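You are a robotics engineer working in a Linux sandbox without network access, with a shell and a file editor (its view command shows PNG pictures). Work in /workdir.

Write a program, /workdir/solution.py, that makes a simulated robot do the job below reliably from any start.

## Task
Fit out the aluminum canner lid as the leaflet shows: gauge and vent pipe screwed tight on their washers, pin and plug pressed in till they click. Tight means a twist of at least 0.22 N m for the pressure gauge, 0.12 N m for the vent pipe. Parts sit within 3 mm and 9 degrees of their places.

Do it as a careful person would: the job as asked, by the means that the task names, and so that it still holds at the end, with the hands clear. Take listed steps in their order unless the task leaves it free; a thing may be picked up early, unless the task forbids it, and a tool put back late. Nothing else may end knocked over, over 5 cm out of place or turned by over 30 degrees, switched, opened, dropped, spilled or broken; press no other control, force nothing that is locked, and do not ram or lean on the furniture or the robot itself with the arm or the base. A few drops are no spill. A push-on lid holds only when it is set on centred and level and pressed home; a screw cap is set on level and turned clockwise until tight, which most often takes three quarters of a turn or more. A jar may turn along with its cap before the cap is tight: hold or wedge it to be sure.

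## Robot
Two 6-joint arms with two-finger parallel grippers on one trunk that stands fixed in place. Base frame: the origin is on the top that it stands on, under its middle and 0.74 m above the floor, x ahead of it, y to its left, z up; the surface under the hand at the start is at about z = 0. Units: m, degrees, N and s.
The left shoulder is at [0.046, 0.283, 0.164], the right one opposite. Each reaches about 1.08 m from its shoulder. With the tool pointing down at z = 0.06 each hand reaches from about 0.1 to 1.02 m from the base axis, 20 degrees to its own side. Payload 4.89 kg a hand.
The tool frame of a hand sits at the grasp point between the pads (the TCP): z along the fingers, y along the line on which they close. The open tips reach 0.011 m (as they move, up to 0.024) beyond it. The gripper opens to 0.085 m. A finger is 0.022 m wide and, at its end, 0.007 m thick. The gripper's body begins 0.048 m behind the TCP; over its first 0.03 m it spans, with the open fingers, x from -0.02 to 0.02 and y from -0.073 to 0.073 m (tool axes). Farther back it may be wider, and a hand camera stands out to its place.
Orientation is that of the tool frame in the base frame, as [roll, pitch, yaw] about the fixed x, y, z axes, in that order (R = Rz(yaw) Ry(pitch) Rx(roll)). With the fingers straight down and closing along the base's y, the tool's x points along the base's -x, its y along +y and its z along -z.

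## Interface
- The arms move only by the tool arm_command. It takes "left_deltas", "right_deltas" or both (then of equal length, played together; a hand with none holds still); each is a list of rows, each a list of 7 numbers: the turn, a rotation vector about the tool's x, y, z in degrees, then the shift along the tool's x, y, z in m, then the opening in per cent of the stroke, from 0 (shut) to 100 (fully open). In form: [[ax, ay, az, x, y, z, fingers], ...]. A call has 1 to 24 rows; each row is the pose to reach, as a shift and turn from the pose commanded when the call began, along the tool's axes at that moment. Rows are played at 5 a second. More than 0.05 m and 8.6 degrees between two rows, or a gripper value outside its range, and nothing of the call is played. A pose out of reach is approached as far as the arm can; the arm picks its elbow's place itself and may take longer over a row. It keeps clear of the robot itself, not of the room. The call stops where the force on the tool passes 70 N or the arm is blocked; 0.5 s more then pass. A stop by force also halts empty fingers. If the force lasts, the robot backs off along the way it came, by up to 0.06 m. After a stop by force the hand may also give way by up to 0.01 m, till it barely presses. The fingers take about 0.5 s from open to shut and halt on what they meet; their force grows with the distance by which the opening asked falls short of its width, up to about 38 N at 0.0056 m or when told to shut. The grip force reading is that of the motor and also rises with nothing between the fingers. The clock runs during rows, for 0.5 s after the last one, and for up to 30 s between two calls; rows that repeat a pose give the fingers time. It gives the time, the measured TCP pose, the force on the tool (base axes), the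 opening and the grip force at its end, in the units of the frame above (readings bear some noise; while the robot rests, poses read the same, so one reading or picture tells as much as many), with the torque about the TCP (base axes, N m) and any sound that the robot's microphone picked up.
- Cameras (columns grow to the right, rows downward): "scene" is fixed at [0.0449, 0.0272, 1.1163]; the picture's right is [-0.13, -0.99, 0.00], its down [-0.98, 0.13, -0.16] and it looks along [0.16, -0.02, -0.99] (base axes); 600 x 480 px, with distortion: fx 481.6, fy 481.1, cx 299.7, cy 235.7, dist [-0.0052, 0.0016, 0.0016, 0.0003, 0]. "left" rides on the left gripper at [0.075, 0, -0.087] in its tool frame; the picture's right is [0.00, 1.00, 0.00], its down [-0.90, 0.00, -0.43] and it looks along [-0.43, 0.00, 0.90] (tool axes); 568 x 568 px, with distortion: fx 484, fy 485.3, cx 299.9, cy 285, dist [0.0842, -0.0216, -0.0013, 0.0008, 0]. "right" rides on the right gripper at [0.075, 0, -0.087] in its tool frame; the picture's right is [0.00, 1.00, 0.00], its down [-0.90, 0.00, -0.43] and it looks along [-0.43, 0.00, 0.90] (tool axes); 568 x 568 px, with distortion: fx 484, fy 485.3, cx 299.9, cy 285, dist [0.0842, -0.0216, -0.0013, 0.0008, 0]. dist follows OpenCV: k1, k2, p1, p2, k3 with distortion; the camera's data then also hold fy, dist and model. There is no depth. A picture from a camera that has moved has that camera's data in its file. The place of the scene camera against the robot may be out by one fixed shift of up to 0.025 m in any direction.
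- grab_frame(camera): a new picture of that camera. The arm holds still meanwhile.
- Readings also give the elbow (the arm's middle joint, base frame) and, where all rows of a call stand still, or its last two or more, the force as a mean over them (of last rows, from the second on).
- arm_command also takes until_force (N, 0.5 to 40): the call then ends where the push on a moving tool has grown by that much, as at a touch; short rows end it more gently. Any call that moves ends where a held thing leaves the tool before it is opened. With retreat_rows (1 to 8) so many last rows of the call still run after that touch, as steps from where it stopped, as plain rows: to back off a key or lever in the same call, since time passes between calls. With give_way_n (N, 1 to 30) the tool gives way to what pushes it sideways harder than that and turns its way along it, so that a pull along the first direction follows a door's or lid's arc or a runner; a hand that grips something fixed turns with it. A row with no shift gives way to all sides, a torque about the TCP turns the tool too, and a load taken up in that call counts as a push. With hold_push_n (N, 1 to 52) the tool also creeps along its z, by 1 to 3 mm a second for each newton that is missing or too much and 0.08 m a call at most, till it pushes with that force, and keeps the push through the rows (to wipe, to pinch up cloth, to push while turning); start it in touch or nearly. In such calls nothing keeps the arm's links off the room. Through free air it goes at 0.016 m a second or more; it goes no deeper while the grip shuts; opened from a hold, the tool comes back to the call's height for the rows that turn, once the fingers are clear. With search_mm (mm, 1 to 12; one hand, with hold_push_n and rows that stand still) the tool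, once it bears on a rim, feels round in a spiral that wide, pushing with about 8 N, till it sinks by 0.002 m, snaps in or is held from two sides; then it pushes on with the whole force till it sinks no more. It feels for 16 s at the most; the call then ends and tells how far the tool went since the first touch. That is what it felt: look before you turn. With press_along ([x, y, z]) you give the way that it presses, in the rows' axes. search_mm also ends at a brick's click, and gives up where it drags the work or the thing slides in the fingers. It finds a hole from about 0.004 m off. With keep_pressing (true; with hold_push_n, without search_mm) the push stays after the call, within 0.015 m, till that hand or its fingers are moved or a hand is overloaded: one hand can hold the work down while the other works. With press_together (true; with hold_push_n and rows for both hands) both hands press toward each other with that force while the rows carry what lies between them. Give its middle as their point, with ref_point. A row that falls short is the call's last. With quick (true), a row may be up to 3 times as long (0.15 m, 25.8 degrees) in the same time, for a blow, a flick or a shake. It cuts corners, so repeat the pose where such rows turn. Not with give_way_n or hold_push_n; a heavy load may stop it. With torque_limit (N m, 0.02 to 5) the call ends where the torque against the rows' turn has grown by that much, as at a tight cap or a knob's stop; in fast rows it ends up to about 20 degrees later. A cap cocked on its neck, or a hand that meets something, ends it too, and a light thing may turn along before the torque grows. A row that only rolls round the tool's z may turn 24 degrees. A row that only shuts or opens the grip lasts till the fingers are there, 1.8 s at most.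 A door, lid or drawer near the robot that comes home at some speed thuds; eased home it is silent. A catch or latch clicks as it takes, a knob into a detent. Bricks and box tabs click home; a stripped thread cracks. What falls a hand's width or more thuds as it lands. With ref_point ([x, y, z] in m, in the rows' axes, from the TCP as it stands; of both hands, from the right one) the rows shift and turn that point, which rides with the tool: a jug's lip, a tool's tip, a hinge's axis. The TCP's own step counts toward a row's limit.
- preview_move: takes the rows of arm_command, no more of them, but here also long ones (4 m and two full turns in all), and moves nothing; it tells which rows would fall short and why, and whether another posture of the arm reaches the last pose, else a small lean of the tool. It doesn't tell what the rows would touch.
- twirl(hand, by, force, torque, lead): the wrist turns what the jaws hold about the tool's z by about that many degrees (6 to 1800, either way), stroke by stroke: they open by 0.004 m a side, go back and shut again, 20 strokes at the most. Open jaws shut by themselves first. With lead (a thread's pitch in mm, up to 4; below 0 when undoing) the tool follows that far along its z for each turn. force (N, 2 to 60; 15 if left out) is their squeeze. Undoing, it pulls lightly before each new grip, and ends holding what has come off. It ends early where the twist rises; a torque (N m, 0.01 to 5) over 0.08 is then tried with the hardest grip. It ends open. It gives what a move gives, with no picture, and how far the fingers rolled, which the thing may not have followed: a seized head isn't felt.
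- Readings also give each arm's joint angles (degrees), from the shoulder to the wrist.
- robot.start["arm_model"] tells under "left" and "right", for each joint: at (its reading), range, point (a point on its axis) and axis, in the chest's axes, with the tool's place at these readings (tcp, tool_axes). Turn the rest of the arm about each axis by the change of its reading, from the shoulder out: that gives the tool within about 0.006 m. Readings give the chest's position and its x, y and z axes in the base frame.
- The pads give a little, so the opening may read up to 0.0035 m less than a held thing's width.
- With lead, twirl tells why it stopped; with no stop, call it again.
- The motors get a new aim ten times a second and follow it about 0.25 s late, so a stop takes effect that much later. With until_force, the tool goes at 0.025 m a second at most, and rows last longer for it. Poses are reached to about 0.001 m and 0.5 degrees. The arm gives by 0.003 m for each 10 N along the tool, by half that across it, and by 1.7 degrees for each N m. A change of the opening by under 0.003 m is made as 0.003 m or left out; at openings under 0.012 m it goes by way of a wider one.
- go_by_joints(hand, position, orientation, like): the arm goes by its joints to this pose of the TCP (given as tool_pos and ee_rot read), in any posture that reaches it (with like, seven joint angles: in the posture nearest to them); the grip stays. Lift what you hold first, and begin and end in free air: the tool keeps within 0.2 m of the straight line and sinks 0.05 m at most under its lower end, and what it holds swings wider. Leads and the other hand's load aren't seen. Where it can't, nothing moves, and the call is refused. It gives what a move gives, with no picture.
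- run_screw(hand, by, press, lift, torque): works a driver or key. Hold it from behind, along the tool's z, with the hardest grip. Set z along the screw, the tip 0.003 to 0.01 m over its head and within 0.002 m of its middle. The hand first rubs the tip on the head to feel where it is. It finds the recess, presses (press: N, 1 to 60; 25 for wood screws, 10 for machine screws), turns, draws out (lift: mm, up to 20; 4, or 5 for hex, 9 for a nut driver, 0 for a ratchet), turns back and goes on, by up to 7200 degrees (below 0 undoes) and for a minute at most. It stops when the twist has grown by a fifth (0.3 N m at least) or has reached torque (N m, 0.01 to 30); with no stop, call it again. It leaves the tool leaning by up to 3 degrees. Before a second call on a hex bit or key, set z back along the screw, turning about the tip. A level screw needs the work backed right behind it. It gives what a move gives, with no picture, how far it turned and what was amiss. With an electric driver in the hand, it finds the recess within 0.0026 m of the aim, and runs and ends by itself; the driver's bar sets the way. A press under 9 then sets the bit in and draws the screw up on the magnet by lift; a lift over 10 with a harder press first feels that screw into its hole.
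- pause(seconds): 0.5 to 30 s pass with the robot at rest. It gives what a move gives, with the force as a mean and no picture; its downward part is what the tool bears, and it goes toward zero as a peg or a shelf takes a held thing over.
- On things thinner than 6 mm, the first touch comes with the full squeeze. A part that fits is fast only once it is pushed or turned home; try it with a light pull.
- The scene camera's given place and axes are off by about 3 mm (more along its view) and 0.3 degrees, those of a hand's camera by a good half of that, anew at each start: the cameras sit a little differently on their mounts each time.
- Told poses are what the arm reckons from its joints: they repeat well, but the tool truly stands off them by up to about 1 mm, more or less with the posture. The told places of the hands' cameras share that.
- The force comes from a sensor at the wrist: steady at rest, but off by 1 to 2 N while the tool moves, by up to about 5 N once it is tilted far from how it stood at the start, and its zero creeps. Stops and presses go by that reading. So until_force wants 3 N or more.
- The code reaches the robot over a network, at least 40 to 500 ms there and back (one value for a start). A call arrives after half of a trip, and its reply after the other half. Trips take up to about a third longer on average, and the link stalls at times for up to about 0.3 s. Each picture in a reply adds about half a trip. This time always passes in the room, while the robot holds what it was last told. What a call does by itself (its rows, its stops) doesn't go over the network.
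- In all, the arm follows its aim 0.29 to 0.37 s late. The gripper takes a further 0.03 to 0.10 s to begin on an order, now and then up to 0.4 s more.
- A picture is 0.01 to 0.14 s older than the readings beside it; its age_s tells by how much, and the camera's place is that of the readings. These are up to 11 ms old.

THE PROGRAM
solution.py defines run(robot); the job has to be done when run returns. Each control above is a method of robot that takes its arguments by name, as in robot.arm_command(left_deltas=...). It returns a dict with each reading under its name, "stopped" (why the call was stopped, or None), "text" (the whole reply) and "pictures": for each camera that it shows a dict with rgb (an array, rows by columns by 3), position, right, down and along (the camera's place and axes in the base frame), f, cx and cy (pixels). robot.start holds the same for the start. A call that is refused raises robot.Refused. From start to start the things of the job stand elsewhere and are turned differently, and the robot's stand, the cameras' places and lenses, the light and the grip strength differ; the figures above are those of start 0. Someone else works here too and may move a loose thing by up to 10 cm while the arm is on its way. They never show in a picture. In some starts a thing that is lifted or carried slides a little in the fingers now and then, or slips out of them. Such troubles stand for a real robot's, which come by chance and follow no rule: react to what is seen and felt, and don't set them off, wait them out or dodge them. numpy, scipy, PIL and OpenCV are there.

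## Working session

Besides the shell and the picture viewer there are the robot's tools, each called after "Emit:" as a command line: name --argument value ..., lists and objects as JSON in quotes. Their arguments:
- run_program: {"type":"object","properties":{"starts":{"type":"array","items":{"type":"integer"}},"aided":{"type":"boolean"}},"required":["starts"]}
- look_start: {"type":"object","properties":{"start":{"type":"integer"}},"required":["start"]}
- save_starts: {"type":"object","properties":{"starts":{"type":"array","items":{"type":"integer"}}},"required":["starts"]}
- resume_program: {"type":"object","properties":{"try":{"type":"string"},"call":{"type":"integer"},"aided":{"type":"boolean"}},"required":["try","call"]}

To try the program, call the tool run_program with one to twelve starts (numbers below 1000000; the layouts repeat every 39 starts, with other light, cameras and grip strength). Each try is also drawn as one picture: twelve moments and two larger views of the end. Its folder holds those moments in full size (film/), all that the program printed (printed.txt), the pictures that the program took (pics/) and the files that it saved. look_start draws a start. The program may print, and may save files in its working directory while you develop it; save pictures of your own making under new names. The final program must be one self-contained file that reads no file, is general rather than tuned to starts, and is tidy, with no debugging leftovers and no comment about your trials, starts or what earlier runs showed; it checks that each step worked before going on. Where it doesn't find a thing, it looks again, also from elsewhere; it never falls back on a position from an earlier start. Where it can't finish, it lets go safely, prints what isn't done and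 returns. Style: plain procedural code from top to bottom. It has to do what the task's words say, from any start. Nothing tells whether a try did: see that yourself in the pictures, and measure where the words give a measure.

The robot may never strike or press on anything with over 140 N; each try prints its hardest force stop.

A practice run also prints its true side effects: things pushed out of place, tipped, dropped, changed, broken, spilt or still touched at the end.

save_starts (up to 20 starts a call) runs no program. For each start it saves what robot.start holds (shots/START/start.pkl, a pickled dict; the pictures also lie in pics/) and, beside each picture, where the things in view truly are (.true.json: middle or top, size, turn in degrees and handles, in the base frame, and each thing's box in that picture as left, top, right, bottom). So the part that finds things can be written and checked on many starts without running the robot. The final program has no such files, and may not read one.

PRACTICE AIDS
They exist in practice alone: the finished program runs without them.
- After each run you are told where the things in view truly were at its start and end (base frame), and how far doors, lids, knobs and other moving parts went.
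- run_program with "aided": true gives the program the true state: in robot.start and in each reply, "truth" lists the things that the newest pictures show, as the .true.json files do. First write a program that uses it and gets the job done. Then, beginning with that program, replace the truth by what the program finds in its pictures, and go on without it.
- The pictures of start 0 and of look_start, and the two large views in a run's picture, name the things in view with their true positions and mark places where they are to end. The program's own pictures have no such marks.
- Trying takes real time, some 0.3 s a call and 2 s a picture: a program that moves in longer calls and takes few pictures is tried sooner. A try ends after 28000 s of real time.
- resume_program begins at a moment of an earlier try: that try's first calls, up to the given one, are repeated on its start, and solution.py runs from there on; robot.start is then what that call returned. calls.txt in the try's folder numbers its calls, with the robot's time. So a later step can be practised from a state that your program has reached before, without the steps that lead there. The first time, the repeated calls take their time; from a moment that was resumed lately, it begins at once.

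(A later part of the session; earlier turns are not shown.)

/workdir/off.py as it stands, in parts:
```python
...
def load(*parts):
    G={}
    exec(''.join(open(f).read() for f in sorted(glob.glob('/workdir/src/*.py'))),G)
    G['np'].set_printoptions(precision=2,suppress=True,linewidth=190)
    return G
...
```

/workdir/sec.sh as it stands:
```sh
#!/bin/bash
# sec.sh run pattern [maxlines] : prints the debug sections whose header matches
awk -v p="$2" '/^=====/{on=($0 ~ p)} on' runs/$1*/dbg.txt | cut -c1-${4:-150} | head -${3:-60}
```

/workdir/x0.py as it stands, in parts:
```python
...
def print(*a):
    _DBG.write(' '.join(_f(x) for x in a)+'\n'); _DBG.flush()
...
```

```bash
cd /workdir && sed -n '1428,1815p' solution.py
```

```text
# ---------------------------------------------------------------- taking and putting down

SQUEEZE = 0.009
# Where a part is tried that has not gone in: mm in the plane of the pads and across it.
TRIAL_OFFSETS = [(2, 0), (-2, 0), (0, 1.5), (0, -1.5), (4, 0), (-4, 0), (0, 3), (0, -3), (6, 0), (-6, 0),
                 (2, 3), (-2, -3), (2, -3), (-2, 3)]


def still_held():
    return cell["held"] is not None and width_of(cell["holder"]) > cell["opening"][cell["holder"]] + 0.003


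def check_grip():
    if cell["held"] and abs(width_of(cell["holder"]) - cell["grip width"]) > 0.002:
        raise Setback(f"the {cell['held']} has " + ("slipped in the fingers" if still_held() else "dropped"))


def approach(hand, goal, step=0.002):
    """Moves toward a tool pose till the tool bears on something; how far it then is from that pose.

    A touch that is felt in motion counts only if a small further push meets resistance, too.
    """
    free, way = force_on(hand), goal[0] - cell["aim"][hand][0]
    way = way / norm(way)
    for _ in range(8):
        if not glide(hand, goal, step, until_force=3.5)["stopped"]:
            break
        touch = pose_of(hand)[0], goal[1]
        play(hand, [shifted(touch, 1.5 * MM * way)] * 2)
        push = force_on(hand) - free
        if push @ way < -2 and (pose_of(hand)[0] - touch[0]) @ way < 1.2 * MM:
            play(hand, [touch] * 2)
            return float((goal[0] - touch[0]) @ way)
    return float((goal[0] - pose_of(hand)[0]) @ way)


def pick(name, grasp):
    """Takes a part, after a last look at it from just above."""
    hand, hold, width = grasp["hand"], grasp["hold"], grasp["width"]
    kind, pose = kind_of(name), cell["things"][name]
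    tool, cell["opening"][hand] = compose(pose, hold), grasp["opening"]
    travel(hand, backed(tool, HOVER))
    score, seen = refine([snap(hand)], kind, pose, level_motions(kind, pose), cues_at(middle(name)))
    if score < 0.25 or norm(middle(name, seen) - middle(name)) > 0.005:
        cell["missed"].append((tool, grasp["opening"]))
        raise Setback(f"the {name} is no longer where it was")
    settle(hand, backed(tool, 0.03))
    if "washer" in kind:
        glide(hand, backed(tool, 0.004))
        on_rim = any(distance_to(rim, pose[0]) < 0.004 for rim in lid_solids()[2:])
        there = approach(hand, backed(tool, 0.0025 if on_rim else -0.004), 0.001) < 0.007
    else:
        there = approach(hand, tool, 0.005) < 0.002
    if "out of reach" in cell["now"]["text"]:
        cell["blocked"][hand].append(joints_of(hand))
    reached = grip(hand, width - SQUEEZE) if there else 0
    for _ in range(3 if kind == "vent" and width > 0.01 else 0):
        if reached > width + 0.6 * MM:
            grip(hand, grasp["opening"])
            tool = rolled(tool, 20)
            glide(hand, tool)
            reached = grip(hand, width - SQUEEZE)
    if not width - 0.004 < reached < width + 0.003:
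        cell["missed"].append((compose(pose, hold), grasp["opening"]))
        grip(hand, grasp["opening"])
        settle(hand, backed(tool, HOVER), 0.01)
        raise Setback(f"the fingers missed the {name}")
    cell.update({"held": name, "holder": hand, "in hand": invert(grasp["later"]), "grip width": reached})
    cell["taken as"] = compose(tool, cell["in hand"])[1]
    for _ in range(3):
        if not glide(hand, shifted(tool, HOVER * UP), 0.01)["stopped"]:
            break
    check_grip()


def let_go(hand):
    """Opens the fingers and draws the hand back."""
    if cell["held"]:
        cell["things"][cell["held"]] = compose(pose_of(hand), cell["in hand"])
    grip(hand, max(width_of(hand), cell["grip width"] + 0.011))
    cell["held"] = None
    learn_aim(hand)
    settle(hand, backed(cell["aim"][hand], HOVER), 0.01)


def push_down(hand, free, most):
    """Pushes straight down, harder with each step, till a click is heard or the push has grown to most."""
    for _ in range(25):
        if cell["clicked"] or force_on(hand)[2] - free > most:
            break
        play(hand, [shifted(cell["aim"][hand], -1.5 * MM * UP)] * 2)


def level_axes(tool):
    """Two level directions: in the plane of a tool's pads, and across it."""
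    yaw = heading(tool[1][:, 1])
    return direction(yaw - 90), direction(yaw)


def next_trial(shortfalls, enough):
    """Where to try next: at the deepest landing if that will do, beside it if it stands out, or else farther out."""
    deepest = min(shortfalls, key=shortfalls.get)
    if shortfalls[deepest] < enough:
        return deepest
    funnel = shortfalls[deepest] < max(shortfalls.values()) - 1.5 * MM
    beside = [(deepest[0] + a, deepest[1] + b) for a, b in TRIAL_OFFSETS[:4] if funnel]
    return next((offset for offset in beside + TRIAL_OFFSETS if offset not in shortfalls), deepest)


def insert(tool, depth, slack, push=0):
    """Lowers the held part into or over what takes it, till it is within slack of a tool pose that lies this deep.

    Where it lands on the rim, it is tried a little aside, mostly in the plane of the pads, where it may have slid.
    A rim that is met too soon tells how far it has slid down. Returns the upward force that the tool read in free air.
    """
    hand, (along, across) = cell["holder"], level_axes(tool)
    travel(hand, shifted(tool, (depth + 0.025) * UP))
    (a, b), shortfalls, slid = (0, 0), {}, 0.0
    for _ in TRIAL_OFFSETS:
        trial = shifted(tool, (a * along + b * across) * MM)
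        settle(hand, shifted(trial, (depth + slid + 0.009) * UP))
        check_grip()
        free = force_on(hand)[2]
        if approach(hand, shifted(trial, -0.005 * UP)) < MM and cell["held"] in SCREWING_GRIPS:
            raise Setback(f"the {cell['held']} meets nothing where it should")
        if push:
            push_down(hand, free, push)
        check_grip()
        shortfalls[a, b] = pose_of(hand)[0][2] - tool[0][2]
        if cell["clicked"] or shortfalls[a, b] < slack + slid:
            return free
        slid = 0.0 if push else max(slid, shortfalls[a, b] - depth - MM)
        a, b = next_trial(shortfalls, slack + slid)
        glide(hand, shifted(trial, (depth + slid + 0.011) * UP))
    raise Setback(f"the {cell['held']} does not go in")


def peek(tool, target, earlier=()):
    """A steep view from near a tool pose, aside of earlier ones, that shows the target past the fingers and their load."""
    hand, load = cell["holder"], solids_of(kind_of(cell["held"]), cell["in hand"])
    ring, (along, across) = target + 0.011 * np.array([direction(angle) for angle in range(0, 360, 60)]), level_axes(tool)
    shifts = [up * UP + a * along + b * across for up in (0.03, 0.05, 0.08, 0.11)
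              for a in (0, -0.02, 0.02, -0.04, 0.04, -0.07, 0.07) for b in (0, -0.04, 0.04, -0.07, 0.07)]
    trials, width = [], width_of(hand)
    for shift, tip in itertools.product(shifts, (0, -20, 20, -40, 40)):
        trial = {**cell["last view"], "hand": hand, "tool": (tool[0] + shift, tool[1] @ turn("y", tip)), "width": width}
        eye = camera_of(trial)[0]
        repeats = sum(norm(eye - camera_of(view)[0]) < 0.04 for view in earlier)
        trials.append((norm(shift) + abs(tip) / 600 + max(angle_between(eye - target, UP) - 38, 0) / 120 + repeats, trial))
    for _, trial in sorted(trials, key=lambda entry: entry[0]):
        blinds = [(compose(trial["tool"], pose), half) for pose, half in load]
        blinds += solids_of("gauge", cell["things"]["gauge"]) if "gauge" in cell["fitted"] else []
        if (np.abs(project(trial, ring) - 284).max() < 250 and shown_in(trial, ring).all()
                and in_line_of_sight(camera_of(trial)[0], ring, blinds).all()
                and clearance(hand, inverse(hand, *trial["tool"]), width, known_solids(), load_balls(hand))[0] > 0.008):
            travel(hand, trial["tool"])
            check_grip()
            view = snap(hand)
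            return view
    raise Setback("there is no way to see where the part goes")


def hole_near(view, point, reach):
    """The middle of the hole that a view shows within reach of a point, or None."""
    spots = [spot for spot, size in dark_spots(view, point, reach + 0.017) if size > 0.007 and norm(spot - point) < reach]
    return spots[0] if spots else None


def note_roll(view):
    """Corrects the pose of a gauge that is held by its rim by how far it has rolled, which its brass stem shows."""
    facing = {**view, "tool": (np.zeros(3), tool_axes(0, 40))}
    pose = compose(facing["tool"], cell["in hand"])
    lever = np.radians(middle("gauge", pose) - place(pose, DIAL_CENTRE)) / MM
    motions = np.array([np.r_[np.cross(axis, lever), axis] for axis in (pose[1][:, 1], facing["tool"][1][:, 1])])
    score, seen = refine([facing], "gauge", pose, motions, {"steel": None}, 2e-4, 150)
    roll = turn("y", Rotation.from_matrix(pose[1].T @ seen[1]).as_rotvec(degrees=True)[1])
    if score > 0.6:
        cell["in hand"] = compose(cell["in hand"], (DIAL_CENTRE - roll @ DIAL_CENTRE, roll))


def stand_in_block(goal):
    """Stands the held part in a block's hole."""
    name, hand, hold = cell["held"], cell["holder"], invert(cell["in hand"])
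    hole = hole_near(peek(compose(goal, hold), goal[0]), goal[0], 0.012)
    if hole is None:
        cell["holes"] = []
        raise Setback("the block's hole is not where it was")
    block = min((other for other, _, _ in cell["holes"]), key=lambda other: norm(middle(other) - hole))
    cell["things"][block] = shifted(cell["things"][block], hole - goal[0])
    if name == "gauge":
        travel(hand, compose((hole + 0.035 * UP, goal[1]), hold))
        note_roll(snap(hand))
    insert(compose((hole, goal[1]), invert(cell["in hand"])), 0.011, 0.0065)
    let_go(hand)
    cell["things"][name] = hole, goal[1]


def lay_down(goal):
    """Lets the held part go just above the table."""
    name, hand = cell["held"], cell["holder"]
    tool = compose(goal, invert(cell["in hand"]))
    travel(hand, shifted(tool, 0.04 * UP))
    check_grip()
    approach(hand, shifted(tool, 0.003 * UP), 0.004)
    let_go(hand)
    cell["things"][name] = goal


def put_aside():
    """Puts the held part on an open spot, the same way up as it was taken."""
    name, hand, hold = cell["held"], cell["holder"], invert(cell["in hand"])
    cell["grip width"], settings = width_of(hand), []
    for spot in free_spots(name):
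        position = spot - (points_of(kind_of(name)) @ cell["taken as"][2]).min() * UP
        goals = [(position, turn("z", yaw) @ cell["taken as"]) for yaw in YAWS]
        settings.append(best_setting(name, hand, hold, width_of(hand), goals))
    lay_down(max(settings, key=lambda entry: entry[0])[1])


def drag_out(name):
    """Sets the shut finger tips on a part that cannot be gripped where it lies, and draws it toward the open."""
    centre, spot = middle(name), support(middle(name))
    top = np.r_[centre[:2], place(cell["things"][name], points_of(kind_of(name)))[:, 2].max()]
    walls = [solid for solid in known_solids([name]) + robot_solids() if distance_to(solid, spot - MM * UP) > 0]
    ways = np.array([0.035 * direction(yaw) for yaw in YAWS])
    way = ways[np.min([distance_to(wall, centre + ways) for wall in walls], axis=0).argmax()]
    tools = [backed((top, tool_axes(yaw, lean)), tip_reach(0) + 0.002) for yaw in YAWS for lean in (0, -20, 20, 40)]
    eases = np.array([sum(ease_of(hand, [shifted(tool, shift) for tool in tools], 0, spot, [name]) for shift in (0, way))
                      for hand in HANDS]) - [angle_between(tool[1][:, 2], -UP) / 10 for tool in tools]
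    if eases.max() == -np.inf:
        raise Setback(f"the {name} cannot be reached")
    hand, tool = HANDS[eases.max(axis=1).argmax()], tools[eases.max(axis=0).argmax()]
    cell["opening"][hand] = 0
    travel(hand, shifted(tool, 0.03 * UP))
    free = force_on(hand)[2]
    if approach(hand, shifted(tool, centre - top - 0.003 * UP)) > MM:
        push_down(hand, free, 4)
        glide(hand, shifted(cell["aim"][hand], way), 0.004)
        cell["things"][name] = shifted(cell["things"][name], way / 2)
    settle(hand, shifted(cell["aim"][hand], HOVER * UP), 0.01)


def fetch(name):
    """Ends with a part held so that it can be seated; on the way it may be turned and put down again."""
    threaded = name in SCREWING_GRIPS
    for _ in range(6):
        if threaded and not cell["holes"]:
            look_round()
        locate(name)
        pose = cell["things"][name]
        if threaded and pose[1][2, 2] > 0.98:
            pose = cell["things"][name] = face_forward(pose) if name == "gauge" else pose
            plan = plan_transfer(name, pose, seat_goals(name), screwing=True)
            if plan:
                return pick(name, plan[0])
        goals = socket_goals(name) if threaded else seat_goals(name)
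        direct = plan_transfer(name, pose, goals)
        grasp, goal = direct or plan_staging(name, goals) or (None, None)
        if grasp is None:
            drag_out(name)
            continue
        pick(name, grasp)
        if not direct:
            lay_down(goal)
        elif threaded:
            stand_in_block(goal)
        else:
            return
    raise Setback(f"the {name} cannot be got into the right grip")


# ---------------------------------------------------------------- seating the parts

# For each part: its hole, the part that it goes on, and in mm the height of its seat, how deep it goes
# from a first touch, and how far above the seat it may stop and still count as gone in.
SEATS = {"plug": ("plug", None, 30, 9, 7.5), "pin": ("pin", None, 30.5, 13, 10.5),
         "blue washer": ("vent", None, 30, 2, 0), "red washer": ("gauge", None, 30, 2, 0),
         "vent": ("vent", "blue washer", 33, 11, 6.5), "gauge": ("gauge", "red washer", 33, 11, 6.5),
         "regulator": ("vent", "vent", 49, 22, 13),
         "ring 1": ("vent", "regulator", 53, 43, 13), "ring 2": ("vent", "regulator", 63, 33, 8)}
TWISTS = {"vent": 0.12, "gauge": 0.22}
THREAD_PITCH, FEWEST_DEGREES = 1.0, 540


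def seat_of(name):
    """A part's pose on the lid, in the lid's axes."""
    hole, _, height = SEATS[name][:3]
    return np.array([*LID_HOLES[hole][:2], height]) * MM, np.eye(3)


def seat_goals(name):
    """The poses in which a part may be set on. The gauge takes just over three turns, and is to end facing the vent."""
    position, axes = compose(cell["lid"], seat_of(name))
    return [(position, axes @ turn("z", yaw)) for yaw in ([10] if name == "gauge" else YAWS)]


def find_lid():
    """Measures anew where the lid is, from one side after the other."""
    views, hands = [], [cell["holder"]] if cell["held"] else HANDS
    for distance in (0.38, 0.45, 0.42, 0.5):
        views.append(look_at(cell["lid"][0] + LID_TOP * UP, views[-1:], distance, hands))
        pose, _ = see_lid(views[-1], cell["lid"][0], 0.22)
        if pose:
            return set_lid(pose)
    raise Setback("the lid is not to be found")


def offset_seen(view, name):
    """How far off its seat a view shows a part, or None."""
    seat = compose(cell["lid"], seat_of(name))
    score, seen = see_seated([view], name, seat)
    return seen[0] - seat[0] if score > 0.35 else None


def in_place(name):
    """Whether a washer lies in its recess or the regulator sits on the vent pipe, as seen from one of three sides."""
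    find_lid()
    point, views = middle(name, compose(cell["lid"], seat_of(name))), []
    for _ in range(3):
        views.append(look_at(point, views, 0.25, without=[name, "vent", "ring 1", "ring 2"]))
        offset = offset_seen(views[-1], name)
        if offset is not None and norm(offset) < (0.002 if "washer" in name else 0.006):
            return True
    return False


def aim_at_seat(name):
    """The tool pose that seats the held part, after a last look at the seat."""
    hand, hold, (_, under, _, depth, _) = cell["holder"], invert(cell["in hand"]), SEATS[name]
    views = []
    for _ in range(3):
        ease, goal = best_setting(name, hand, hold, width_of(hand), seat_goals(name))
        if ease == -np.inf:
            raise Setback(f"the {name} cannot be set in place with this grip")
        mark = np.r_[goal[0][:2], {"vent": 0.04, "regulator": 0.09}.get(under, 0.0295)]
        view = peek(shifted(compose(goal, hold), max(depth - 11, 0) * MM * UP), mark, views)
        views.append(view)
        if under in ("vent", "regulator"):
            offset = offset_seen(view, under)
        else:
            hole = hole_near(view, mark, 0.004)
            offset = None if hole is None or under and offset_seen(view, under) is None else hole - mark
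        # A ring darkens the view of the regulator's knob, which then only tells that it is there.
        if offset is not None and under == "regulator" and norm(offset) < 0.006:
            return compose(goal, hold)
        if offset is not None and norm(offset) < 0.003:
            set_lid(shifted(cell["lid"], offset))
            return compose(shifted(goal, offset), hold)
        find_lid()
    if under and under != "vent":
        del cell["fitted"][under]
    raise Setback(f"the seat of the {name} is not to be seen")


def press_in(name, tool, depth, slack):
    """Presses the pin or the plug in till it clicks: as it is held, and then, if need be, with the shut finger tips."""
    hand = cell["holder"]
    push_down(hand, insert(tool, depth, slack, push=12), 45)
    glide(hand, (pose_of(hand)[0], tool[1]))
    let_go(hand)
    if not cell["clicked"]:
        top = place(cell["things"][name], points_of(name)[:, 2].max() * UP)
        tools = [(np.r_[seat_goals(name)[0][0][:2], top[2] + tip_reach(0) + 0.012], tool_axes(yaw)) for yaw in YAWS]
        tool = tools[ease_of(hand, tools, 0, support(top)).argmax()]
        cell["opening"][hand] = 0
        travel(hand, tool)
        free = force_on(hand)[2]
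        approach(hand, shifted(tool, -0.022 * UP))
        push_down(hand, free, 58)
        settle(hand, shifted(tool, 0.03 * UP), 0.01)
    if not cell["clicked"]:
        raise Setback(f"the {name} does not click")


def lay_washer(name, tool):
    """Lets a washer go just above its recess, with the tips clear of the rim, and looks that it lies in it."""
    hand = cell["holder"]
    travel(hand, shifted(tool, 0.025 * UP))
    settle(hand, shifted(tool, 0.012 * UP))
    glide(hand, shifted(tool, 0.0038 * UP), 0.002)
    let_go(hand)
    cell["things"][name] = compose(cell["lid"], seat_of(name))
    offset = offset_seen(snap(hand), name)
    if offset is None or norm(offset) > 0.002:
        raise Setback(f"the {name} does not lie in its recess")


def twist_on(hand):
```

```bash
cd /workdir && cat devkit.py x0.py x1.py | cut -c1-200; echo ------; cat t53.py t57.py | cut -c1-200; cat ed.py
```

```text
import pickle as _pk, time as _tm
class _Rec:
    def __init__(s,r): s._r=r; s.start=r.start; s.Refused=r.Refused; s._f=open('log.pkl','wb'); _pk.dump(('start',{},r.start),s._f); s.n=0; s.truth={}; s._t(r.start)
    def _t(s,r):
        s.last_truth=r.get('truth') or []
        for t in s.last_truth: s.truth[t['name']]=t
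    def __getattr__(s,n):
        f=getattr(s._r,n)
        def g(**k):
            r=f(**k); _pk.dump((n,k,r),s._f); s._f.flush(); s._t(r); s.n+=1
            return r
        return g
np.set_printoptions(precision=4,suppress=True,linewidth=170)
def TR(n): return cell['robot'].truth[n]
_DBG=open('dbg.txt','w')
def _f(x):
    if isinstance(x,np.ndarray): return '['+' '.join(f'{v:.1f}' for v in x.ravel())+']'
    return str(x)
def print(*a):
    _DBG.write(' '.join(_f(x) for x in a)+'\n'); _DBG.flush()
def rep(h,tag=''):
    n=cell['now']; print(tag,'|#%d'%cell['robot'].n,'p',np.array(n[h+'_tool_pos'])*1e3,'F',np.array(n[h+'_ft_force']),'Tz',n[h+'_ft_torque'][2],'w',round(n[h+'_grip_width']*1e3,1),(n['stopped'] or '')
def tr(*names):
    for t in cell['robot'].last_truth:
        if t['name'] in names: print('     TRUE',t['name'],np.array(t['centre'])*1e3,'yaw',t['yaw'],'tilt',t['tilt'],np.array(t['foot_top_z'])*1e3)
def site(n,z): return place(cell['lid'],[LID_HOLES[n][0]*MM,LID_HOLES[n][1]*MM,z])
def dbg(view,kind,pose,size=240):
    c=place(pose,middle_of(kind)); half=max(0.03,1.6*span_of(kind)); pitch=half/(size//2)
    im=overhead(view,view['rgb'],c,half,pitch)[...,::-1].clip(0,255).astype(np.uint8).copy()
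    for (m,a,b),col in zip(stencils(window(view,kind,c,half,pitch,{}),kind,pose,len(im)),[(0,255,0),(255,0,255)]):
        a=np.uint8(a>0) if a.ndim==2 else np.uint8(np.abs(a).sum(2)>np.abs(a).max()/4)
        im[(a>0)&(cv2.erode(a,np.ones((3,3)))==0)&((np.indices(a.shape).sum(0)//3)%2==0)]=col
    cv2.imwrite(f"d{cell['robot'].n:03d}_{kind.split()[0]}.png",im)
import time as _time
DEV_MOST=5
def dev_start(robot):
    global _T0
    _T0=_time.time(); np.set_printoptions(precision=1); return _Rec(robot)
def dev_state():
    if 'STATE' in globals():
        import base64; cell.update(_pk.loads(base64.b64decode(STATE))); cell['n0']=N0; snap('left')
def dev_step(name):
    h=cell.get('holder') or 'right'; play(h,[cell['aim'][h]])
    n=cell['robot'].n+cell.get('n0',0)
    _pk.dump({k:v for k,v in cell.items() if k not in('robot','now','last view')},open(f"state_{n}.pkl",'wb'))
    print('=====',name,'#',n,'t',round(cell['now']['time']),'wall',round(_time.time()-_T0),'cpu',round(_time.process_time()))
NM={'pin':'lock pin','plug':'safety plug','vent':'vent pipe','gauge':'pressure gauge','regulator':'weight regulator','ring 1':'weight ring','ring 2':'weight ring','red washer':'red washer','blue washe

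def near_truth(n,p):
    c=[t for t in cell['robot'].last_truth if t['name']==NM[n]]
    return min(c,key=lambda t:norm(np.array(t['centre'])-p)) if c else None
def terr(n,pose,tag=''):
    t=near_truth(n,middle(n,pose))
    if t: print('    ',tag,'true-belief',(np.array(t['centre'])-middle(n,pose))*1e3,'tilt',t['tilt'],round(angle_between(pose[1][:,2],UP)),'yaw',t['yaw'],round(heading(pose[1][:,0])))
def trh(tag=''):
    n=cell['held']; tool=pose_of(cell['holder']); pose=compose(tool,cell['in hand'])
    t=near_truth(n,middle(n,pose))
    if t: print('     inhand',tag,'(tool)',(np.array(t['centre'])-middle(n,pose))@tool[1]*1e3,'tilt',t['tilt'],round(angle_between(pose[1][:,2],UP)),'z',np.array(t['foot_top_z'])*1e3)
------
import sys,glob,logs,numpy as np
d,name,a,b=sys.argv[1:5]
L=logs.load('runs/'+d)
for j in range(int(a),int(b)):
    n,k,r=L[j]
    if n not in('arm_command','twirl'): continue
    T={t['name']:t for t in r.get('truth') or []}
    h='left' if 'left_deltas' in k or k.get('hand')=='left' else 'right'
    g=T.get(name,{}); 
    print(j,n[:5],len(k.get(h+'_deltas',[])),np.round(np.array(g.get('centre',[0,0,0]))*1e3).astype(int),g.get('yaw'),g.get('tilt'),'tool',np.array(r[h+'_tool_pos'])*1e3,r[h+'_ee_rot'],r[h+'_ft_force'
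"""scores of all true things in all frames of one run/hand, by variant"""
import off,numpy as np,cv2,logs,sys,glob,pickle,collections
G=off.load(); globals().update({k:v for k,v in G.items() if not k.startswith('__')})
d,hand='runs/'+sys.argv[1],sys.argv[2]; L=logs.load(d)
S=sorted(glob.glob(d+'/state_*'),key=lambda f:int(f.split('_')[-1][:-4])); N=[int(f.split('_')[-1][:-4]) for f in S]
cell.update(pickle.load(open(S[1],'rb'))); V=[]
for i,(n,k,r) in enumerate(L):
    if n!='grab_frame': cell['now']=r; continue
    if k['camera']==hand: V.append((i,make_view(hand,r['pictures'][hand]),r['truth']))
tint=table_tint([v for _,v,_ in V[:4]]); print('tint',tint)
R=collections.defaultdict(list); ims=[]
inv={v:k for k,v in off.NAMES.items()}
for i,v,T in V:
    cell.update(pickle.load(open(S[max(1,np.searchsorted(N,i)-1)],'rb'))); cell['tint'][hand]=tint
    for name in cell['fitted']:
        p=middle(name)
        if name in('pin','plug','regulator','red washer','blue washer','vent') and shown_in(v,p)[0] and not {'regulator':'zz','vent':'regulator','red washer':'gauge','blue washer':'vent'}.get(name) in
            R['seated '+name].append(see_seated([v],name,cell['things'][name])[0])
    for t in T:
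        k=inv.get(t['name']); c=np.array(t['centre'])
        if k and c[2]<0.03 and support(c)[2]<0.028 and shown_in(v,c)[0] and len(R[k])<8:
            f=sightings([v],k,c,0.04); R[k].append(f[0][0] if f and norm((middle(k,f[0][1])-c)[:2])<0.008 else 0)
    if i in map(int,sys.argv[3:]):
        M=colour_maps(v)
        ims.append(np.vstack([cv2.resize(v['rgb'][...,::-1].clip(0,255).astype(np.uint8),(300,300)),cv2.resize(np.uint8(np.dstack([M['black'],M['gold'],M['steel']])*127+128),(300,300))]))
for k in sorted(R): print(k.ljust(20),np.round(R[k][:16],2))
if ims: cv2.imwrite('v/a.png',np.hstack(ims))
def sub(p,*pairs):
    s=open(p).read()
    for a,b in zip(pairs[::2],pairs[1::2]):
        assert s.count(a)==1,(p,a,s.count(a)); s=s.replace(a,b)
    open(p,'w').write(s)
```

```bash
cd /workdir && cat src/d_move.py | cut -c1-170
```

```text
# ---------------------------------------------------------------- moving

PARKED = np.array([-155.0, 0.0, 100.0, 100.0, 90.0, -60.0])
RAISED = np.array([0.0, -15.0, 95.0, 80.0, 90.0, 0.0])


class Setback(Exception):
    """A step did not go as meant; the caller looks again and retries."""


class Impasse(Setback):
    """A setback that another try would only make worse."""


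def joints_of(hand):
    return np.delete(np.array(cell["now"][hand + "_joint angles"], float), 2)


def width_of(hand):
    return float(cell["now"][hand + "_grip_width"])


def force_on(hand):
    return np.array(cell["now"][hand + "_ft_force"], float)


def pose_of(hand):
    axes = Rotation.from_euler("xyz", cell["now"][hand + "_ee_rot"], degrees=True).as_matrix()
    return np.array(cell["now"][hand + "_tool_pos"], float), axes


def call(control, **arguments):
    """Runs one of the robot's moving controls and keeps its readings."""
    try:
        cell["now"] = getattr(cell["robot"], control)(**arguments)
    except cell["robot"].Refused as refusal:
        raise Setback(f"{control} was refused: {refusal}") from None
    cell["clicked"] |= "snap" in (cell["now"].get("heard") or "")
    return cell["now"]


def play(hand, poses, **options):
    """Sends the TCP through poses, a row each; returns the last reply. Rows count from the pose last aimed at."""
    for first in range(0, len(poses), 24):
        rows, aim = [], invert(cell["aim"][hand])
        for pose in poses[first:first + 24]:
            shift, axes = compose(aim, pose)
            row = np.r_[Rotation.from_matrix(axes).as_rotvec(degrees=True), shift, cell["opening"][hand] / STROKE * 100]
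            rows.append(row.tolist())
        reply = call("arm_command", **{hand + "_deltas": rows}, **options)
        short = reply["stopped"] or "out of reach" in reply["text"]
        cell["aim"][hand] = pose_of(hand) if short else pose
        if short:
            break
    return reply


def between(start, end, shares):
    """Poses on the straight way from one pose to another."""
    swing = Rotation.from_matrix(start[1].T @ end[1]).as_rotvec()
    return [(start[0] + s * (end[0] - start[0]), start[1] @ Rotation.from_rotvec(s * swing).as_matrix()) for s in shares]


def glide(hand, pose, step=0.015, **options):
    """Moves the TCP in a straight line, by one step a row."""
    here = cell["aim"][hand]
    count = int(max(norm(pose[0] - here[0]) / step, swing_between(here, pose) / 6)) + 1
    return play(hand, between(here, pose, np.arange(1, count + 1) / count), **options)


def learn_aim(hand):
    """Corrects the pose that the robot is thought to aim at by where the tool stands in free air."""
    aim, here = cell["aim"][hand], pose_of(hand)
    far = norm(aim[0] - here[0]) > 1.5 * MM or swing_between(aim, here) > 0.7
    cell["aim"][hand] = between(aim, here, [0.95 if far else 0.6])[0]


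def settle(hand, pose, step=0.015):
    """Glides to a pose in free air."""
    glide(hand, pose, step)
    learn_aim(hand)


def grip(hand, opening):
    """Asks the fingers for an opening and returns the width that they reach."""
    cell["opening"][hand] = float(np.clip(opening, 0, STROKE))
    play(hand, [cell["aim"][hand]] * 2)
    return width_of(hand)


def route(hand, goal):
    """Joint angles to pass on a free way to the goal: as low as is safe, or else by way of other postures."""
    start, width, load = joints_of(hand), width_of(hand), load_balls(hand)
    solids, ends = known_solids(), forward(hand, [start, goal])
    clutter = box((np.array([0.4, 0, 0]), np.eye(3)), 1.4, 2.0, 2 * clutter_height())
    berth = [(pose, half + 0.04) for pose, half in leaflet_solids()]
    # Each set of solids is kept at a distance that grows, by its slope, from what the ends of the way allow.
    rules = [(things, link, clearance(hand, [start, goal], width, things, load, True, link), slope)
             for things, link, slope in ((berth, 2, 0.3), ([clutter], 3, 0.5), (solids, 2, 0.1))]

    def free(a, b):
        joints = np.linspace(a, b, int(np.abs(a - b).max() / 2) + 4)
        away = np.linalg.norm(forward(hand, joints)[0][:, None] - ends[0], axis=2)
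        return all(np.all(clearance(hand, joints, width, things, load, True, link)
                          >= np.minimum(0.012, (gaps - 1.5 * MM + slope * away).min(axis=1)))
                   for things, link, gaps, slope in rules)

    def lifted(end, height, outward):
        position = np.r_[ends[0][end, :2], max(height, ends[0][end, 2])]
        return inverse(hand, position + outward * direction(heading(position - cell["base"][hand])), ends[1][end])[0]

    if free(start, goal):
        return [goal]
    lifts = (0.09, 0), (0.12, 0), (0.16, 0), (0.16, 0.08), (0.21, 0), (0.28, 0.12), (0.28, 0), (0.36, 0)
    outs, ins = ([q for q in (lifted(end, *lift) for lift in lifts) if np.isfinite(q).all()] for end in (0, 1))
    outs = [start] + [q for q in outs if np.abs(q - start).max() > 0.5 and free(start, q)]
    ins = [goal] + [q for q in ins if np.abs(q - goal).max() > 0.5 and free(q, goal)]
    for i, j in sorted(itertools.product(range(len(outs)), range(len(ins))), key=sum)[1:]:
        if free(outs[i], ins[j]):
            return [outs[i], ins[j], goal]
    # Ways grow from both ends toward raised postures, more and more at random, till two of them can be joined.
    chance, trees = np.random.default_rng(0), ([[q] for q in outs], [[q] for q in ins])
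    for attempt in range(900):
        side, spread = attempt % 2, min(attempt / 60, 1.5)
        way = trees[side][-1 if attempt < 2 else chance.integers(len(trees[side]))]
        stop = np.r_[way[-1][0], RAISED[1:5], way[-1][5]] + chance.normal(size=6) * [25, 15, 15, 20, 15, 50] * spread
        stop = stop if attempt < 60 else way[-1] + (stop - way[-1]) * chance.uniform(size=6)
        if free(way[-1], stop):
            trees[side].append(way + [stop])
            other = min(trees[1 - side], key=lambda other: norm(other[-1] - RAISED) + norm(other[-1] - stop))
            if free(stop, other[-1]):
                return (way + [stop] + other[::-1])[::1 - 2 * side] + [goal]
    cell["blocked"][hand].append(goal)
    raise Setback(f"no free way for the {hand} arm")


def travel_to_joints(hand, goal):
    """Follows a free route in rows that start and end gently."""
    corners = [joints_of(hand)] + route(hand, goal)
    joints = np.vstack([np.linspace(a, b, 60) for a, b in zip(corners, corners[1:])])
    tcp, axes, _ = forward(hand, joints)
    swing = np.degrees(Rotation.from_matrix(axes[:-1].transpose(0, 2, 1) @ axes[1:]).magnitude())
    rows = np.max([np.linalg.norm(np.diff(tcp, axis=0), axis=1) / 0.04, swing / 7.5,
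                   np.abs(np.diff(joints, axis=0)).max(axis=1) / 8], axis=0)
    if load_balls(hand) is not None:
        rows = rows * 1.4
    rows = np.r_[0, np.cumsum(rows + 1e-9)]
    marks = np.linspace(0, rows[-1], int(rows[-1]) + 2)
    marks = np.r_[marks[1] / 2, marks[1:-1], marks[-1] - marks[1] / 2, marks[-1], marks[-1]]
    tcp, axes, _ = forward(hand, np.stack([np.interp(marks, rows, column) for column in joints.T], axis=1))
    reply = play(hand, list(zip(tcp, axes)))
    learn_aim(hand)
    if "left the tool" in (reply["stopped"] or ""):
        check_grip()
        return travel_to_joints(hand, goal)
    if reply["stopped"] or norm(pose_of(hand)[0] - tcp[-1]) > 0.012:
        cell["blocked"][hand].append(goal)
        raise Setback(f"the {hand} arm did not get there: {reply['stopped'] or 'it fell short'}")


def park(hand):
    if np.abs(joints_of(hand) - PARKED).max() > 5:
        travel_to_joints(hand, PARKED)


def travel(hand, pose):
    """Parks the other arm and brings this one to a pose."""
    park(HANDS[hand == "left"])
    goal = inverse(hand, *pose)[0]
    if not np.isfinite(goal).all():
        raise Setback(f"a pose is out of the {hand} arm's reach")
    travel_to_joints(hand, goal)
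```

```bash
cd /workdir && for s in 434 435 425 427 433; do echo == $s; awk '{t=$2; d=t-p; p=t; if(f) {n++; s=s" "$1":"($4=="grab_frame"?"G":sprintf("%.1f",d))} if($4=="twirl"){f=1;s=""}} END{print s}' runs/047_start$s/calls.txt | cut -c1-2000; done | cut -c1-2100 | head -4; cat logs.py; ls runs | sed 's/_start.*//' | uniq -c | tr '\n' ' '
```

```text
== 434
 373:1.2 374:1.1 375:1.2 376:1.2 377:1.2 378:1.2 379:1.6 380:1.5 381:1.2 382:1.2 383:1.2 384:1.1 385:1.3 386:1.2 387:1.4 388:1.2 389:1.1 390:1.2 391:1.2 392:1.2 393:1.2 394:1.4 395:1.2 396:1.2 397:1.2 398:1.2 399:1.2 400:1.2 401:1.4 402:1.2 403:1.2 404:1.3 405:1.1 406:1.2 407:1.2 408:1.4 409:1.2 410:1.2 411:1.2 412:1.2 413:1.2 414:1.2 415:1.4 416:1.2 417:1.1 418:1.2 419:1.3 420:1.1 421:1.2 422:1.4 423:1.2 424:1.2 425:1.2 426:1.3 427:1.2 428:1.2 429:1.4 430:1.2 431:1.2 432:1.2 433:1.2 434:1.2 435:1.1 436:1.4 437:1.2 438:1.2 439:1.2 440:1.3 441:1.1 442:1.2 443:1.4 444:1.2 445:1.3 446:1.1 447:1.2 448:1.2 449:1.2 450:1.4 451:1.2 452:1.2 453:1.2 454:1.2 455:1.2 456:1.2 457:1.4 458:1.1 459:1.2 460:1.3 461:1.1 462:1.2 463:1.2 464:1.4 465:1.2 466:1.3 467:1.2 468:1.2 469:1.2 470:1.2 471:1.4 472:1.2 473:1.2 474:1.2 475:1.1 476:1.2 477:1.2 478:1.6 479:2.4 480:2.7 481:G 482:5.6 483:G 484:5.2 485:G 486:1.8 487:2.2 488:1.6 489:2.5 490:5.5 491:G 492:4.6 493:G 494:2.1 495:1.4 496:3.3 497:1.4 498:1.5 499:1.7 500:2.3 501:5.4 502:G 503:5.6 504:G 505:5.5 506:G 507:6.7 508:6.0 509:4.1 510:5.9 511:3.4 512:G 513:1.9 514:2.4 515:1.6 516:2.4 517:4.6 518:G 519:2.6 520:1.4 521:2.6 522:1.4 523:1.4 524:1.2 525:1.2 526:2.4 527:1.5 528:1.4 529:1.2 530:1.2 531:2.8 532:1.4 533:1.3 534:1.5 535:1.4 536:1.6 537:1.2 538:1.6 539:1.4 540:1.1 541:1.2 542:1.2 543:1.2 544:1.2 545:1.2 546:5.8 547:2.0 548:2.2 549:3.2 550:1.7 551:5.9 552:2.2 553:3.2 554:1.8 555:5.8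 556:2.3 557:3.2 558:1.7 559:6.3 560:2.2 561:3.2 562:1.8 563:5.8 564:2.2 565:3.2 566:1.8 567:6.6 568:6.1 569:1.4 570:1.2 571:1.2 572:1.1 573:1.2 574:1.3 575:1.2 576:1.4 577:1.2 578:1.2 579:1.1 580:1.2 581:1.2 582:1.2 583:1.4 584:1.2 585:1.3 586:1.2 587:1.2 588:1.2 589:1.2 590:1.5 591:1.1 592:1.2 593:1.2 594:1.2 595:1.2 596:1.2 597:1.4 598:1.2 599:1.2 600:1.2 601:1.1 602:1.2 603:1.2 604:1.4 605:1.2 606:1.2 607:1.1 608:1.2 609:1.2 610:1.3 611:1.4 612:1.2 613:1.2 614:1.2 615:1.1 616:1.2 617:1.2 618:1.4 619:1.2 620:1.2 621:1.2 622:1.2 623:1.2 624:1.2 625
== 435
 261:0.9 262:1.0 263:0.9 264:0.9 265:1.0 266:0.9 267:1.4 268:1.1 269:0.9 270:1.0 271:0.9 272:0.9 273:0.9 274:1.0 275:1.1 276:0.9 277:1.0 278:0.9 279:1.0 280:0.9 281:0.9 282:1.2 283:0.9 284:0.9 285:1.0 286:0.9 287:0.9 288:1.0 289:1.1 290:0.9 291:1.0 292:0.9 293:0.9 294:1.0 295:0.9 296:1.3 297:2.2 298:3.3 299:G 300:5.3 301:G 302:7.4 303:6.4 304:4.8 305:5.7 306:4.7 307:G 308:1.2 309:2.0 310:1.3 311:2.2 312:2.1 313:2.9 314:G 315:5.5 316:G 317:4.8 318:G 319:1.5 320:1.9 321:1.3 322:2.2 323:5.9 324:1.7 325:G 326:2.1 327:G 328:1.6 329:1.2 330:1.8 331:1.1 332:1.2 333:0.9 334:0.9 335:2.0 336:1.2 337:1.1 338:0.9 339:1.0 340:1.8 341:1.2 342:1.1 343:0.9 344:1.1 345:1.8 346:1.2 347:1.1 348:0.9 349:1.0 350:1.9 351:1.1 352:1.2 353:0.9 354:0.9 355:1.9 356:1.2 357:1.1 358:0.9 359:1.0 360:1.9 361:1.2 362:1.1 363:0.9 364:1.0 365:1.9 366:1.1 367:1.2 368:0.9 369:0.9 370:3.1 371:1.1 372:1.2 373:1.3 374:2.1 375:4.5 376:G 377:5.4 378:G 379:2.9 380:G 381:5.9 382:3.6 383:5.9 384:5.5 385:2.8 386:G 387:1.5 388:2.2 389:1.3 390:2.1 391:5.8 392:0.9 393:G 394:2.1 395:1.2 396:2.3 397:1.1 398:1.2 399:0.9 400:0.9 401:1.7 402:1.1 403:1.2 404:0.9 405:0.9 406:2.1 407:1.3 408:1.3 409:1.1 410:1.2 411:0.9 412:0.9 413:2.2 414:1.2 415:1.1 416:0.9 417:1.0 418:1.7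 419:1.1 420:1.1 421:1.0 422:0.9 423:2.5 424:1.1 425:1.1 426:1.0 427:0.9 428:2.6 429:1.1 430:1.2 431:1.2 432:1.1 433:1.2 434:1.1 435:1.3 436:1.2 437:1.3 438:1.1 439:1.0 440:0.9 441:0.9 442:1.0 443:0.9 444:0.9 445:4.4 446:1.9 447:3.0 448:1.5 449:5.5 450:1.6 451:2.9 452:1.5 453:6.0 454:1.9 455:3.0 456:1.5 457:5.5 458:1.6 459:2.9 460:1.5 461:7.2 462:1.9 463:3.0 464:1.5 465:5.5 466:5.6 467:1.9 468:2.9 469:1.6 470:4.8 471:1.1 472:1.0 473:0.9 474:0.9 475:1.0 476:0.9 477:0.9 478:1.2 479:0.9 480:0.9 481:1.0 482:0.9 483:0.9 484:1.2 485:1.1 486:1.0 487:0.9 488:0.9 489:1.0 490:0.9 491:0.9 492:1.2 493:0.9 494:0.9 495:1.0 496:0.9 497:1.0 498:0.9 499:1.1 500:1.0 501:0.9 502:0.9 503:1.0 504:0.9 505:0.9 506:1.2 507:0.9 508:0.9 509:1.0 510:0.9 511:0.9 512:1.0 513:1.1 5
import pickle
def load(d):
    f=open(d+'/log.pkl','rb'); L=[]
    while True:
        try: L.append(pickle.load(f))
        except EOFError: return L
      1 002       1 004       1 005       1 006       1 007       1 008       2 009      12 010       1 011       1 012       1 013       1 014       1 015       1 016       1 017       1 018       1 019       1 020       1 021       1 022       1 023       1 024       1 025       1 026       1 027       1 028       4 029       1 030      12 031      12 032       8 033      12 034      12 035       1 036       1 037      12 038       1 039      12 040      12 045      12 046      12 047 
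```

```bash
cd /workdir && awk '/^def twist_on/,/^def turn_gauge/' src/l_seat.py | head -40; awk '/^def turn_gauge/,/^def fit\(/' src/l_seat.py | grep '#D'; for r in runs/038_* runs/040_*; do echo $r $(./sec.sh $(basename $r) gauge 200 200 | grep -i "TRUE pressure" | tail -1); done | cut -c1-160
```

```text
def twist_on(hand):
    """The mean of some readings of the torque about the upright, since a tight grip chatters."""
    return float(np.mean([play(hand, [cell["aim"][hand]])[hand + "_ft_torque"][2] for _ in range(6)]))


def tighten(hand, free):
    """Turns on by small steps, till some steps beyond where the part first bears its twist at rest; whether it does."""
    twists = []
    for _ in range(15):
        play(hand, [rolled(cell["aim"][hand], 2)] * 2)
        twists.append(twist_on(hand) - free)
        print('    tighten',round(twists[-1],2)) #D
        if sum(twist > 0.9 * TWISTS[cell["held"]] for twist in twists) == 4:
            return True
    return False


def twirl_vent(hand):
    """Turns the vent pipe with the robot's own strokes; whether it got tight, and after how many degrees."""
    turned = 0
    for _ in range(4):
        reply = call("twirl", hand=hand, by=750, lead=THREAD_PITCH, force=20, torque=1.8 * TWISTS["vent"])
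        cell["aim"][hand], cell["opening"][hand] = pose_of(hand), width_of(hand)
        turned += reply.get("fingers rolled", 0)
        rep(hand,'  twirl'); tr('vent pipe') #D
        if "torque asked for" in (reply["stopped"] or ""):
            free = twist_on(hand)
            grip(hand, cell["grip width"] - SQUEEZE)
            if tighten(hand, free):
                return True, turned
    return False, turned


def turn_gauge(hand):
        rep(hand,f'  stroke {turned:.0f}') #D
runs/038_start109
runs/038_start110
runs/038_start111
runs/038_start112
runs/038_start113
runs/038_start114
runs/038_start115
runs/038_start116
runs/038_start79
runs/038_start82
runs/038_start84
runs/038_start85
runs/040_start119
runs/040_start121
runs/040_start122
runs/040_start126
runs/040_start130
runs/040_start131
runs/040_start133
runs/040_start134
runs/040_start139
runs/040_start140
runs/040_start146
runs/040_start149
```

```bash
cd /workdir && cat > t60.py <<'E'
import sys,glob,logs,numpy as np,pickle,os
def wrap(a): return (a+180)%360-180
def rows(d):
    L=logs.load(d); out=[]; lid=None; g=None
    for j,(n,k,r) in enumerate(L):
        T={t['name']:t for t in r.get('truth') or []}
        lid=T.get('aluminum lid',lid); gg=T.get('pressure gauge')
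        if n=='arm_command':
            h='left' if 'left_deltas' in k else 'right'
            out.append(dict(j=j,h=h,tl=k.get('torque_limit'),n=len(k[h+'_deltas']),last=k[h+'_deltas'][-1],g=gg,lid=lid,p=r[h+'_tool_pos'],rot=r[h+'_ee_rot'],F=r[h+'_ft_force'],T=r[h+'_ft_torque'],w=r[h+'_grip_width'],st=r['stopped'],heard=r.get('heard')))
    return out
if __name__=='__main__':
    C=pickle.load(open('gs.pkl','rb')) if os.path.exists('gs.pkl') else {}
    for d in sorted(glob.glob('runs/0[34]*_start*')):
        if d in C or not os.path.exists(d+'/log.pkl'): continue
        R=rows(d); I=[i for i,x in enumerate(R) if x['tl']]
        C[d]=R[max(0,I[0]-14):I[-1]+130] if I else []
    pickle.dump(C,open('gs.pkl','wb'))
    print(len(C))
E
python3 t60.py; python3 - <<'E'
import pickle,numpy as np
C=pickle.load(open('/workdir/gs.pkl','rb'))
R=C['runs/040_start133']
print(R[14]['g'])
for x in R[:50]:
    g=x['g']
    print(x['j'],x['n'],x['tl'],np.round(x['last'],4)[[2,5,6]],g and (g['centre'],g['yaw'],g['tilt'],g['foot_top_z']),x['p'][2],x['rot'][2],x['F'][2],x['T'][2],x['st'] and x['st'][:20],x['heard'])
E
```

```text
83
{'name': 'pressure gauge', 'centre': [0.344, 0.054, 0.065], 'size': [0.055, 0.023, 0.081], 'yaw': 112.0, 'tilt': 0, 'foot_top_z': [0.024, 0.106]}
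366 12 None [ 0.      0.0228 16.4706] ([0.343, 0.053, 0.066], -71.0, 0, [0.025, 0.106]) 0.1141 -71.4 -0.2 -0.02 stopped in row 3 (ri None
367 2 None [-9.90000e-03  1.50000e-03  1.64706e+01] ([0.343, 0.053, 0.066], -71.0, 0, [0.025, 0.107]) 0.1144 -71.4 -1.4 -0.02 None None
368 10 None [ 0.      0.0191 16.4706] ([0.344, 0.053, 0.066], -71.0, 0, [0.025, 0.106]) 0.1141 -71.4 0.2 -0.01 stopped in row 2 (ri None
369 2 None [-1.00000e-02  1.50000e-03  1.64706e+01] ([0.343, 0.053, 0.066], -71.0, 0, [0.025, 0.106]) 0.1141 -71.4 3.7 -0.02 None None
370 2 None [ 0.00000e+00 -1.50000e-03  1.64706e+01] ([0.344, 0.053, 0.066], -71.0, 0, [0.025, 0.106]) 0.1141 -71.4 0.9 -0.01 None None
371 2 None [ 0.      0.     38.5882] ([0.344, 0.053, 0.066], -71.0, 0, [0.025, 0.106]) 0.1141 -71.4 0.0 -0.01 None None
372 4 None [0.00000e+00 1.16000e-02 3.85882e+01] ([0.344, 0.053, 0.066], -71.0, 0, [0.025, 0.106]) 0.1024 -71.4 0.5 -0.03 None None
373 2 None [ 0.      0.     16.2353] ([0.344, 0.053, 0.066], -71.0, 0, [0.025, 0.106]) 0.1025 -71.4 0.4 -0.01 None None
374 1 None [ 0.      0.     16.2353] ([0.344, 0.053, 0.066], -71.0, 0, [0.025, 0.106]) 0.1025 -71.4 0.3 -0.01 None None
375 1 None [ 0.      0.     16.2353] ([0.344, 0.053, 0.066], -71.0, 0, [0.025, 0.106]) 0.1025 -71.4 0.4 -0.02 None None
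376 1 None [ 0.      0.     16.2353] ([0.344, 0.053, 0.066], -71.0, 0, [0.025, 0.106]) 0.1025 -71.4 0.4 -0.01 None None
377 1 None [ 0.      0.     16.2353] ([0.344, 0.053, 0.066], -71.0, 0, [0.025, 0.106]) 0.1025 -71.4 0.8 -0.01 None None
378 1 None [ 0.      0.     16.2353] ([0.344, 0.053, 0.066], -71.0, 0, [0.025, 0.106]) 0.1025 -71.4 0.2 -0.01 None None
379 1 None [ 0.      0.     16.2353] ([0.344, 0.053, 0.066], -71.0, 0, [0.025, 0.106]) 0.1025 -71.4 0.7 -0.01 None None
380 24 0.12 [1.765241e+02 5.000000e-04 1.623530e+01] ([0.344, 0.054, 0.065], 112.0, 0, [0.024, 0.106]) 0.1023 112.2 1.9 0.03 None None
381 5 0.12 [36.7759  0.     16.2353] ([0.344, 0.053, 0.065], 76.0, 0, [0.024, 0.106]) 0.102 75.4 1.6 0.02 None None
382 2 None [ 0.      0.     84.7059] ([0.344, 0.053, 0.065], 75.0, 0, [0.024, 0.106]) 0.1019 75.2 -0.1 -0.02 None None
383 11 None [-180.        0.       84.7059] ([0.344, 0.053, 0.065], 75.0, 0, [0.024, 0.106]) 0.1018 -104.6 0.2 -0.02 None None
384 2 None [ 0.      0.     16.2353] ([0.343, 0.054, 0.065], 75.0, 0, [0.024, 0.106]) 0.102 -104.7 0.4 -0.03 None None
385 24 0.12 [-1.79700e+02  5.00000e-04  1.62353e+01] ([0.342, 0.054, 0.065], -105.0, 0, [0.024, 0.105]) 0.1014 75.3 2.3 -0.01 None None
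386 2 None [ 0.      0.     84.7059] ([0.342, 0.054, 0.065], -105.0, 0, [0.024, 0.105]) 0.1014 75.3 -0.1 -0.05 None None
387 11 None [-180.        0.       84.7059] ([0.342, 0.054, 0.065], -105.0, 0, [0.024, 0.105]) 0.1013 -105.0 -0.5 -0.02 None None
388 2 None [ 0.      0.     16.2353] ([0.342, 0.054, 0.065], -105.0, 0, [0.024, 0.105]) 0.1012 -105.0 -0.2 -0.01 None None
389 24 0.12 [-1.79800e+02  5.00000e-04  1.62353e+01] ([0.343, 0.054, 0.064], 75.0, 0, [0.023, 0.105]) 0.1009 74.7 2.0 0.02 None None
390 2 None [ 0.      0.     84.7059] ([0.343, 0.054, 0.064], 75.0, 0, [0.023, 0.105]) 0.1008 74.5 0.0 0.0 None None
391 11 None [-180.        0.       84.7059] ([0.343, 0.054, 0.064], 75.0, 0, [0.023, 0.105]) 0.1007 -105.2 0.0 -0.01 None None
392 2 None [ 0.      0.     16.2353] ([0.343, 0.054, 0.064], 75.0, 0, [0.023, 0.105]) 0.1008 -105.2 0.7 0.02 None None
393 24 0.12 [1.79500e+02 5.00000e-04 1.62353e+01] ([0.342, 0.054, 0.064], -104.0, 0, [0.023, 0.104]) 0.1006 75.4 2.3 -0.01 None None
394 2 None [ 0.      0.     84.7059] ([0.342, 0.054, 0.064], -105.0, 0, [0.023, 0.104]) 0.1005 75.3 0.2 -0.04 None None
395 11 None [-180.        0.       84.7059] ([0.342, 0.054, 0.064], -105.0, 0, [0.023, 0.104]) 0.1001 -104.6 0.4 -0.01 None None
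396 2 None [ 0.      0.     16.2353] ([0.342, 0.054, 0.064], -105.0, 0, [0.023, 0.104]) 0.1 -104.7 0.5 0.0 None None
397 24 0.12 [-1.79800e+02  5.00000e-04  1.62353e+01] ([0.343, 0.053, 0.063], 75.0, 0, [0.022, 0.104]) 0.0993 75.2 1.6 -0.01 None None
398 2 None [ 0.      0.     84.7059] ([0.343, 0.053, 0.063], 75.0, 0, [0.022, 0.104]) 0.0993 75.0 0.9 -0.05 None None
399 11 None [-180.        0.       84.7059] ([0.343, 0.053, 0.063], 75.0, 0, [0.022, 0.104]) 0.0999 -104.7 -0.3 -0.03 None None
400 2 None [ 0.      0.     16.2353] ([0.343, 0.053, 0.063], 75.0, 0, [0.022, 0.104]) 0.1 -104.7 -0.4 0.0 None None
401 24 0.12 [9.00500e+01 5.00000e-04 1.62353e+01] ([0.343, 0.053, 0.063], -15.0, 0, [0.022, 0.103]) 0.0999 165.3 1.1 0.03 None None
402 24 0.12 [90.05    0.     16.2353] ([0.342, 0.054, 0.063], -80.0, 0, [0.022, 0.103]) 0.0996 99.8 0.8 -0.18 stopped in row 19 (r None
403 2 None [ 2.      0.     16.2353] ([0.342, 0.054, 0.063], -81.0, 0, [0.022, 0.103]) 0.0996 98.4 0.4 0.02 None None
404 1 None [ 0.      0.     16.2353] ([0.342, 0.054, 0.063], -81.0, 0, [0.022, 0.103]) 0.0996 98.3 0.5 -0.09 None None
405 1 None [ 0.      0.     16.2353] ([0.342, 0.054, 0.063], -81.0, 0, [0.022, 0.103]) 0.0996 98.2 2.1 0.03 None None
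406 1 None [ 0.      0.     16.2353] ([0.342, 0.054, 0.063], -82.0, 0, [0.022, 0.103]) 0.0996 98.2 0.3 0.05 None None
407 1 None [ 0.      0.     16.2353] ([0.342, 0.054, 0.063], -82.0, 0, [0.022, 0.103]) 0.0996 98.2 1.2 -0.09 None None
408 1 None [ 0.      0.     16.2353] ([0.342, 0.054, 0.063], -82.0, 0, [0.022, 0.103]) 0.0996 98.2 0.4 -0.05 None None
409 1 None [ 0.      0.     16.2353] ([0.342, 0.054, 0.063], -82.0, 0, [0.022, 0.103]) 0.0996 98.2 0.5 0.08 None None
410 2 None [ 2.      0.     16.2353] ([0.342, 0.054, 0.063], -83.0, 0, [0.022, 0.103]) 0.0996 96.5 0.1 0.11 None None
411 1 None [ 0.      0.     16.2353] ([0.342, 0.054, 0.063], -83.0, 0, [0.022, 0.103]) 0.0996 96.4 0.4 0.19 None None
412 1 None [ 0.      0.     16.2353] ([0.342, 0.054, 0.063], -83.0, 0, [0.022, 0.103]) 0.0996 96.3 0.2 0.25 None None
413 1 None [ 0.      0.     16.2353] ([0.342, 0.054, 0.063], -83.0, 0, [0.022, 0.103]) 0.0996 96.3 1.4 0.08 None None
414 1 None [ 0.      0.     16.2353] ([0.342, 0.054, 0.063], -83.0, 0, [0.022, 0.103]) 0.0996 96.3 2.0 -0.08 None None
415 1 None [ 0.      0.     16.2353] ([0.342, 0.054, 0.063], -83.0, 0, [0.022, 0.103]) 0.0995 96.3 1.5 0.03 None None
```

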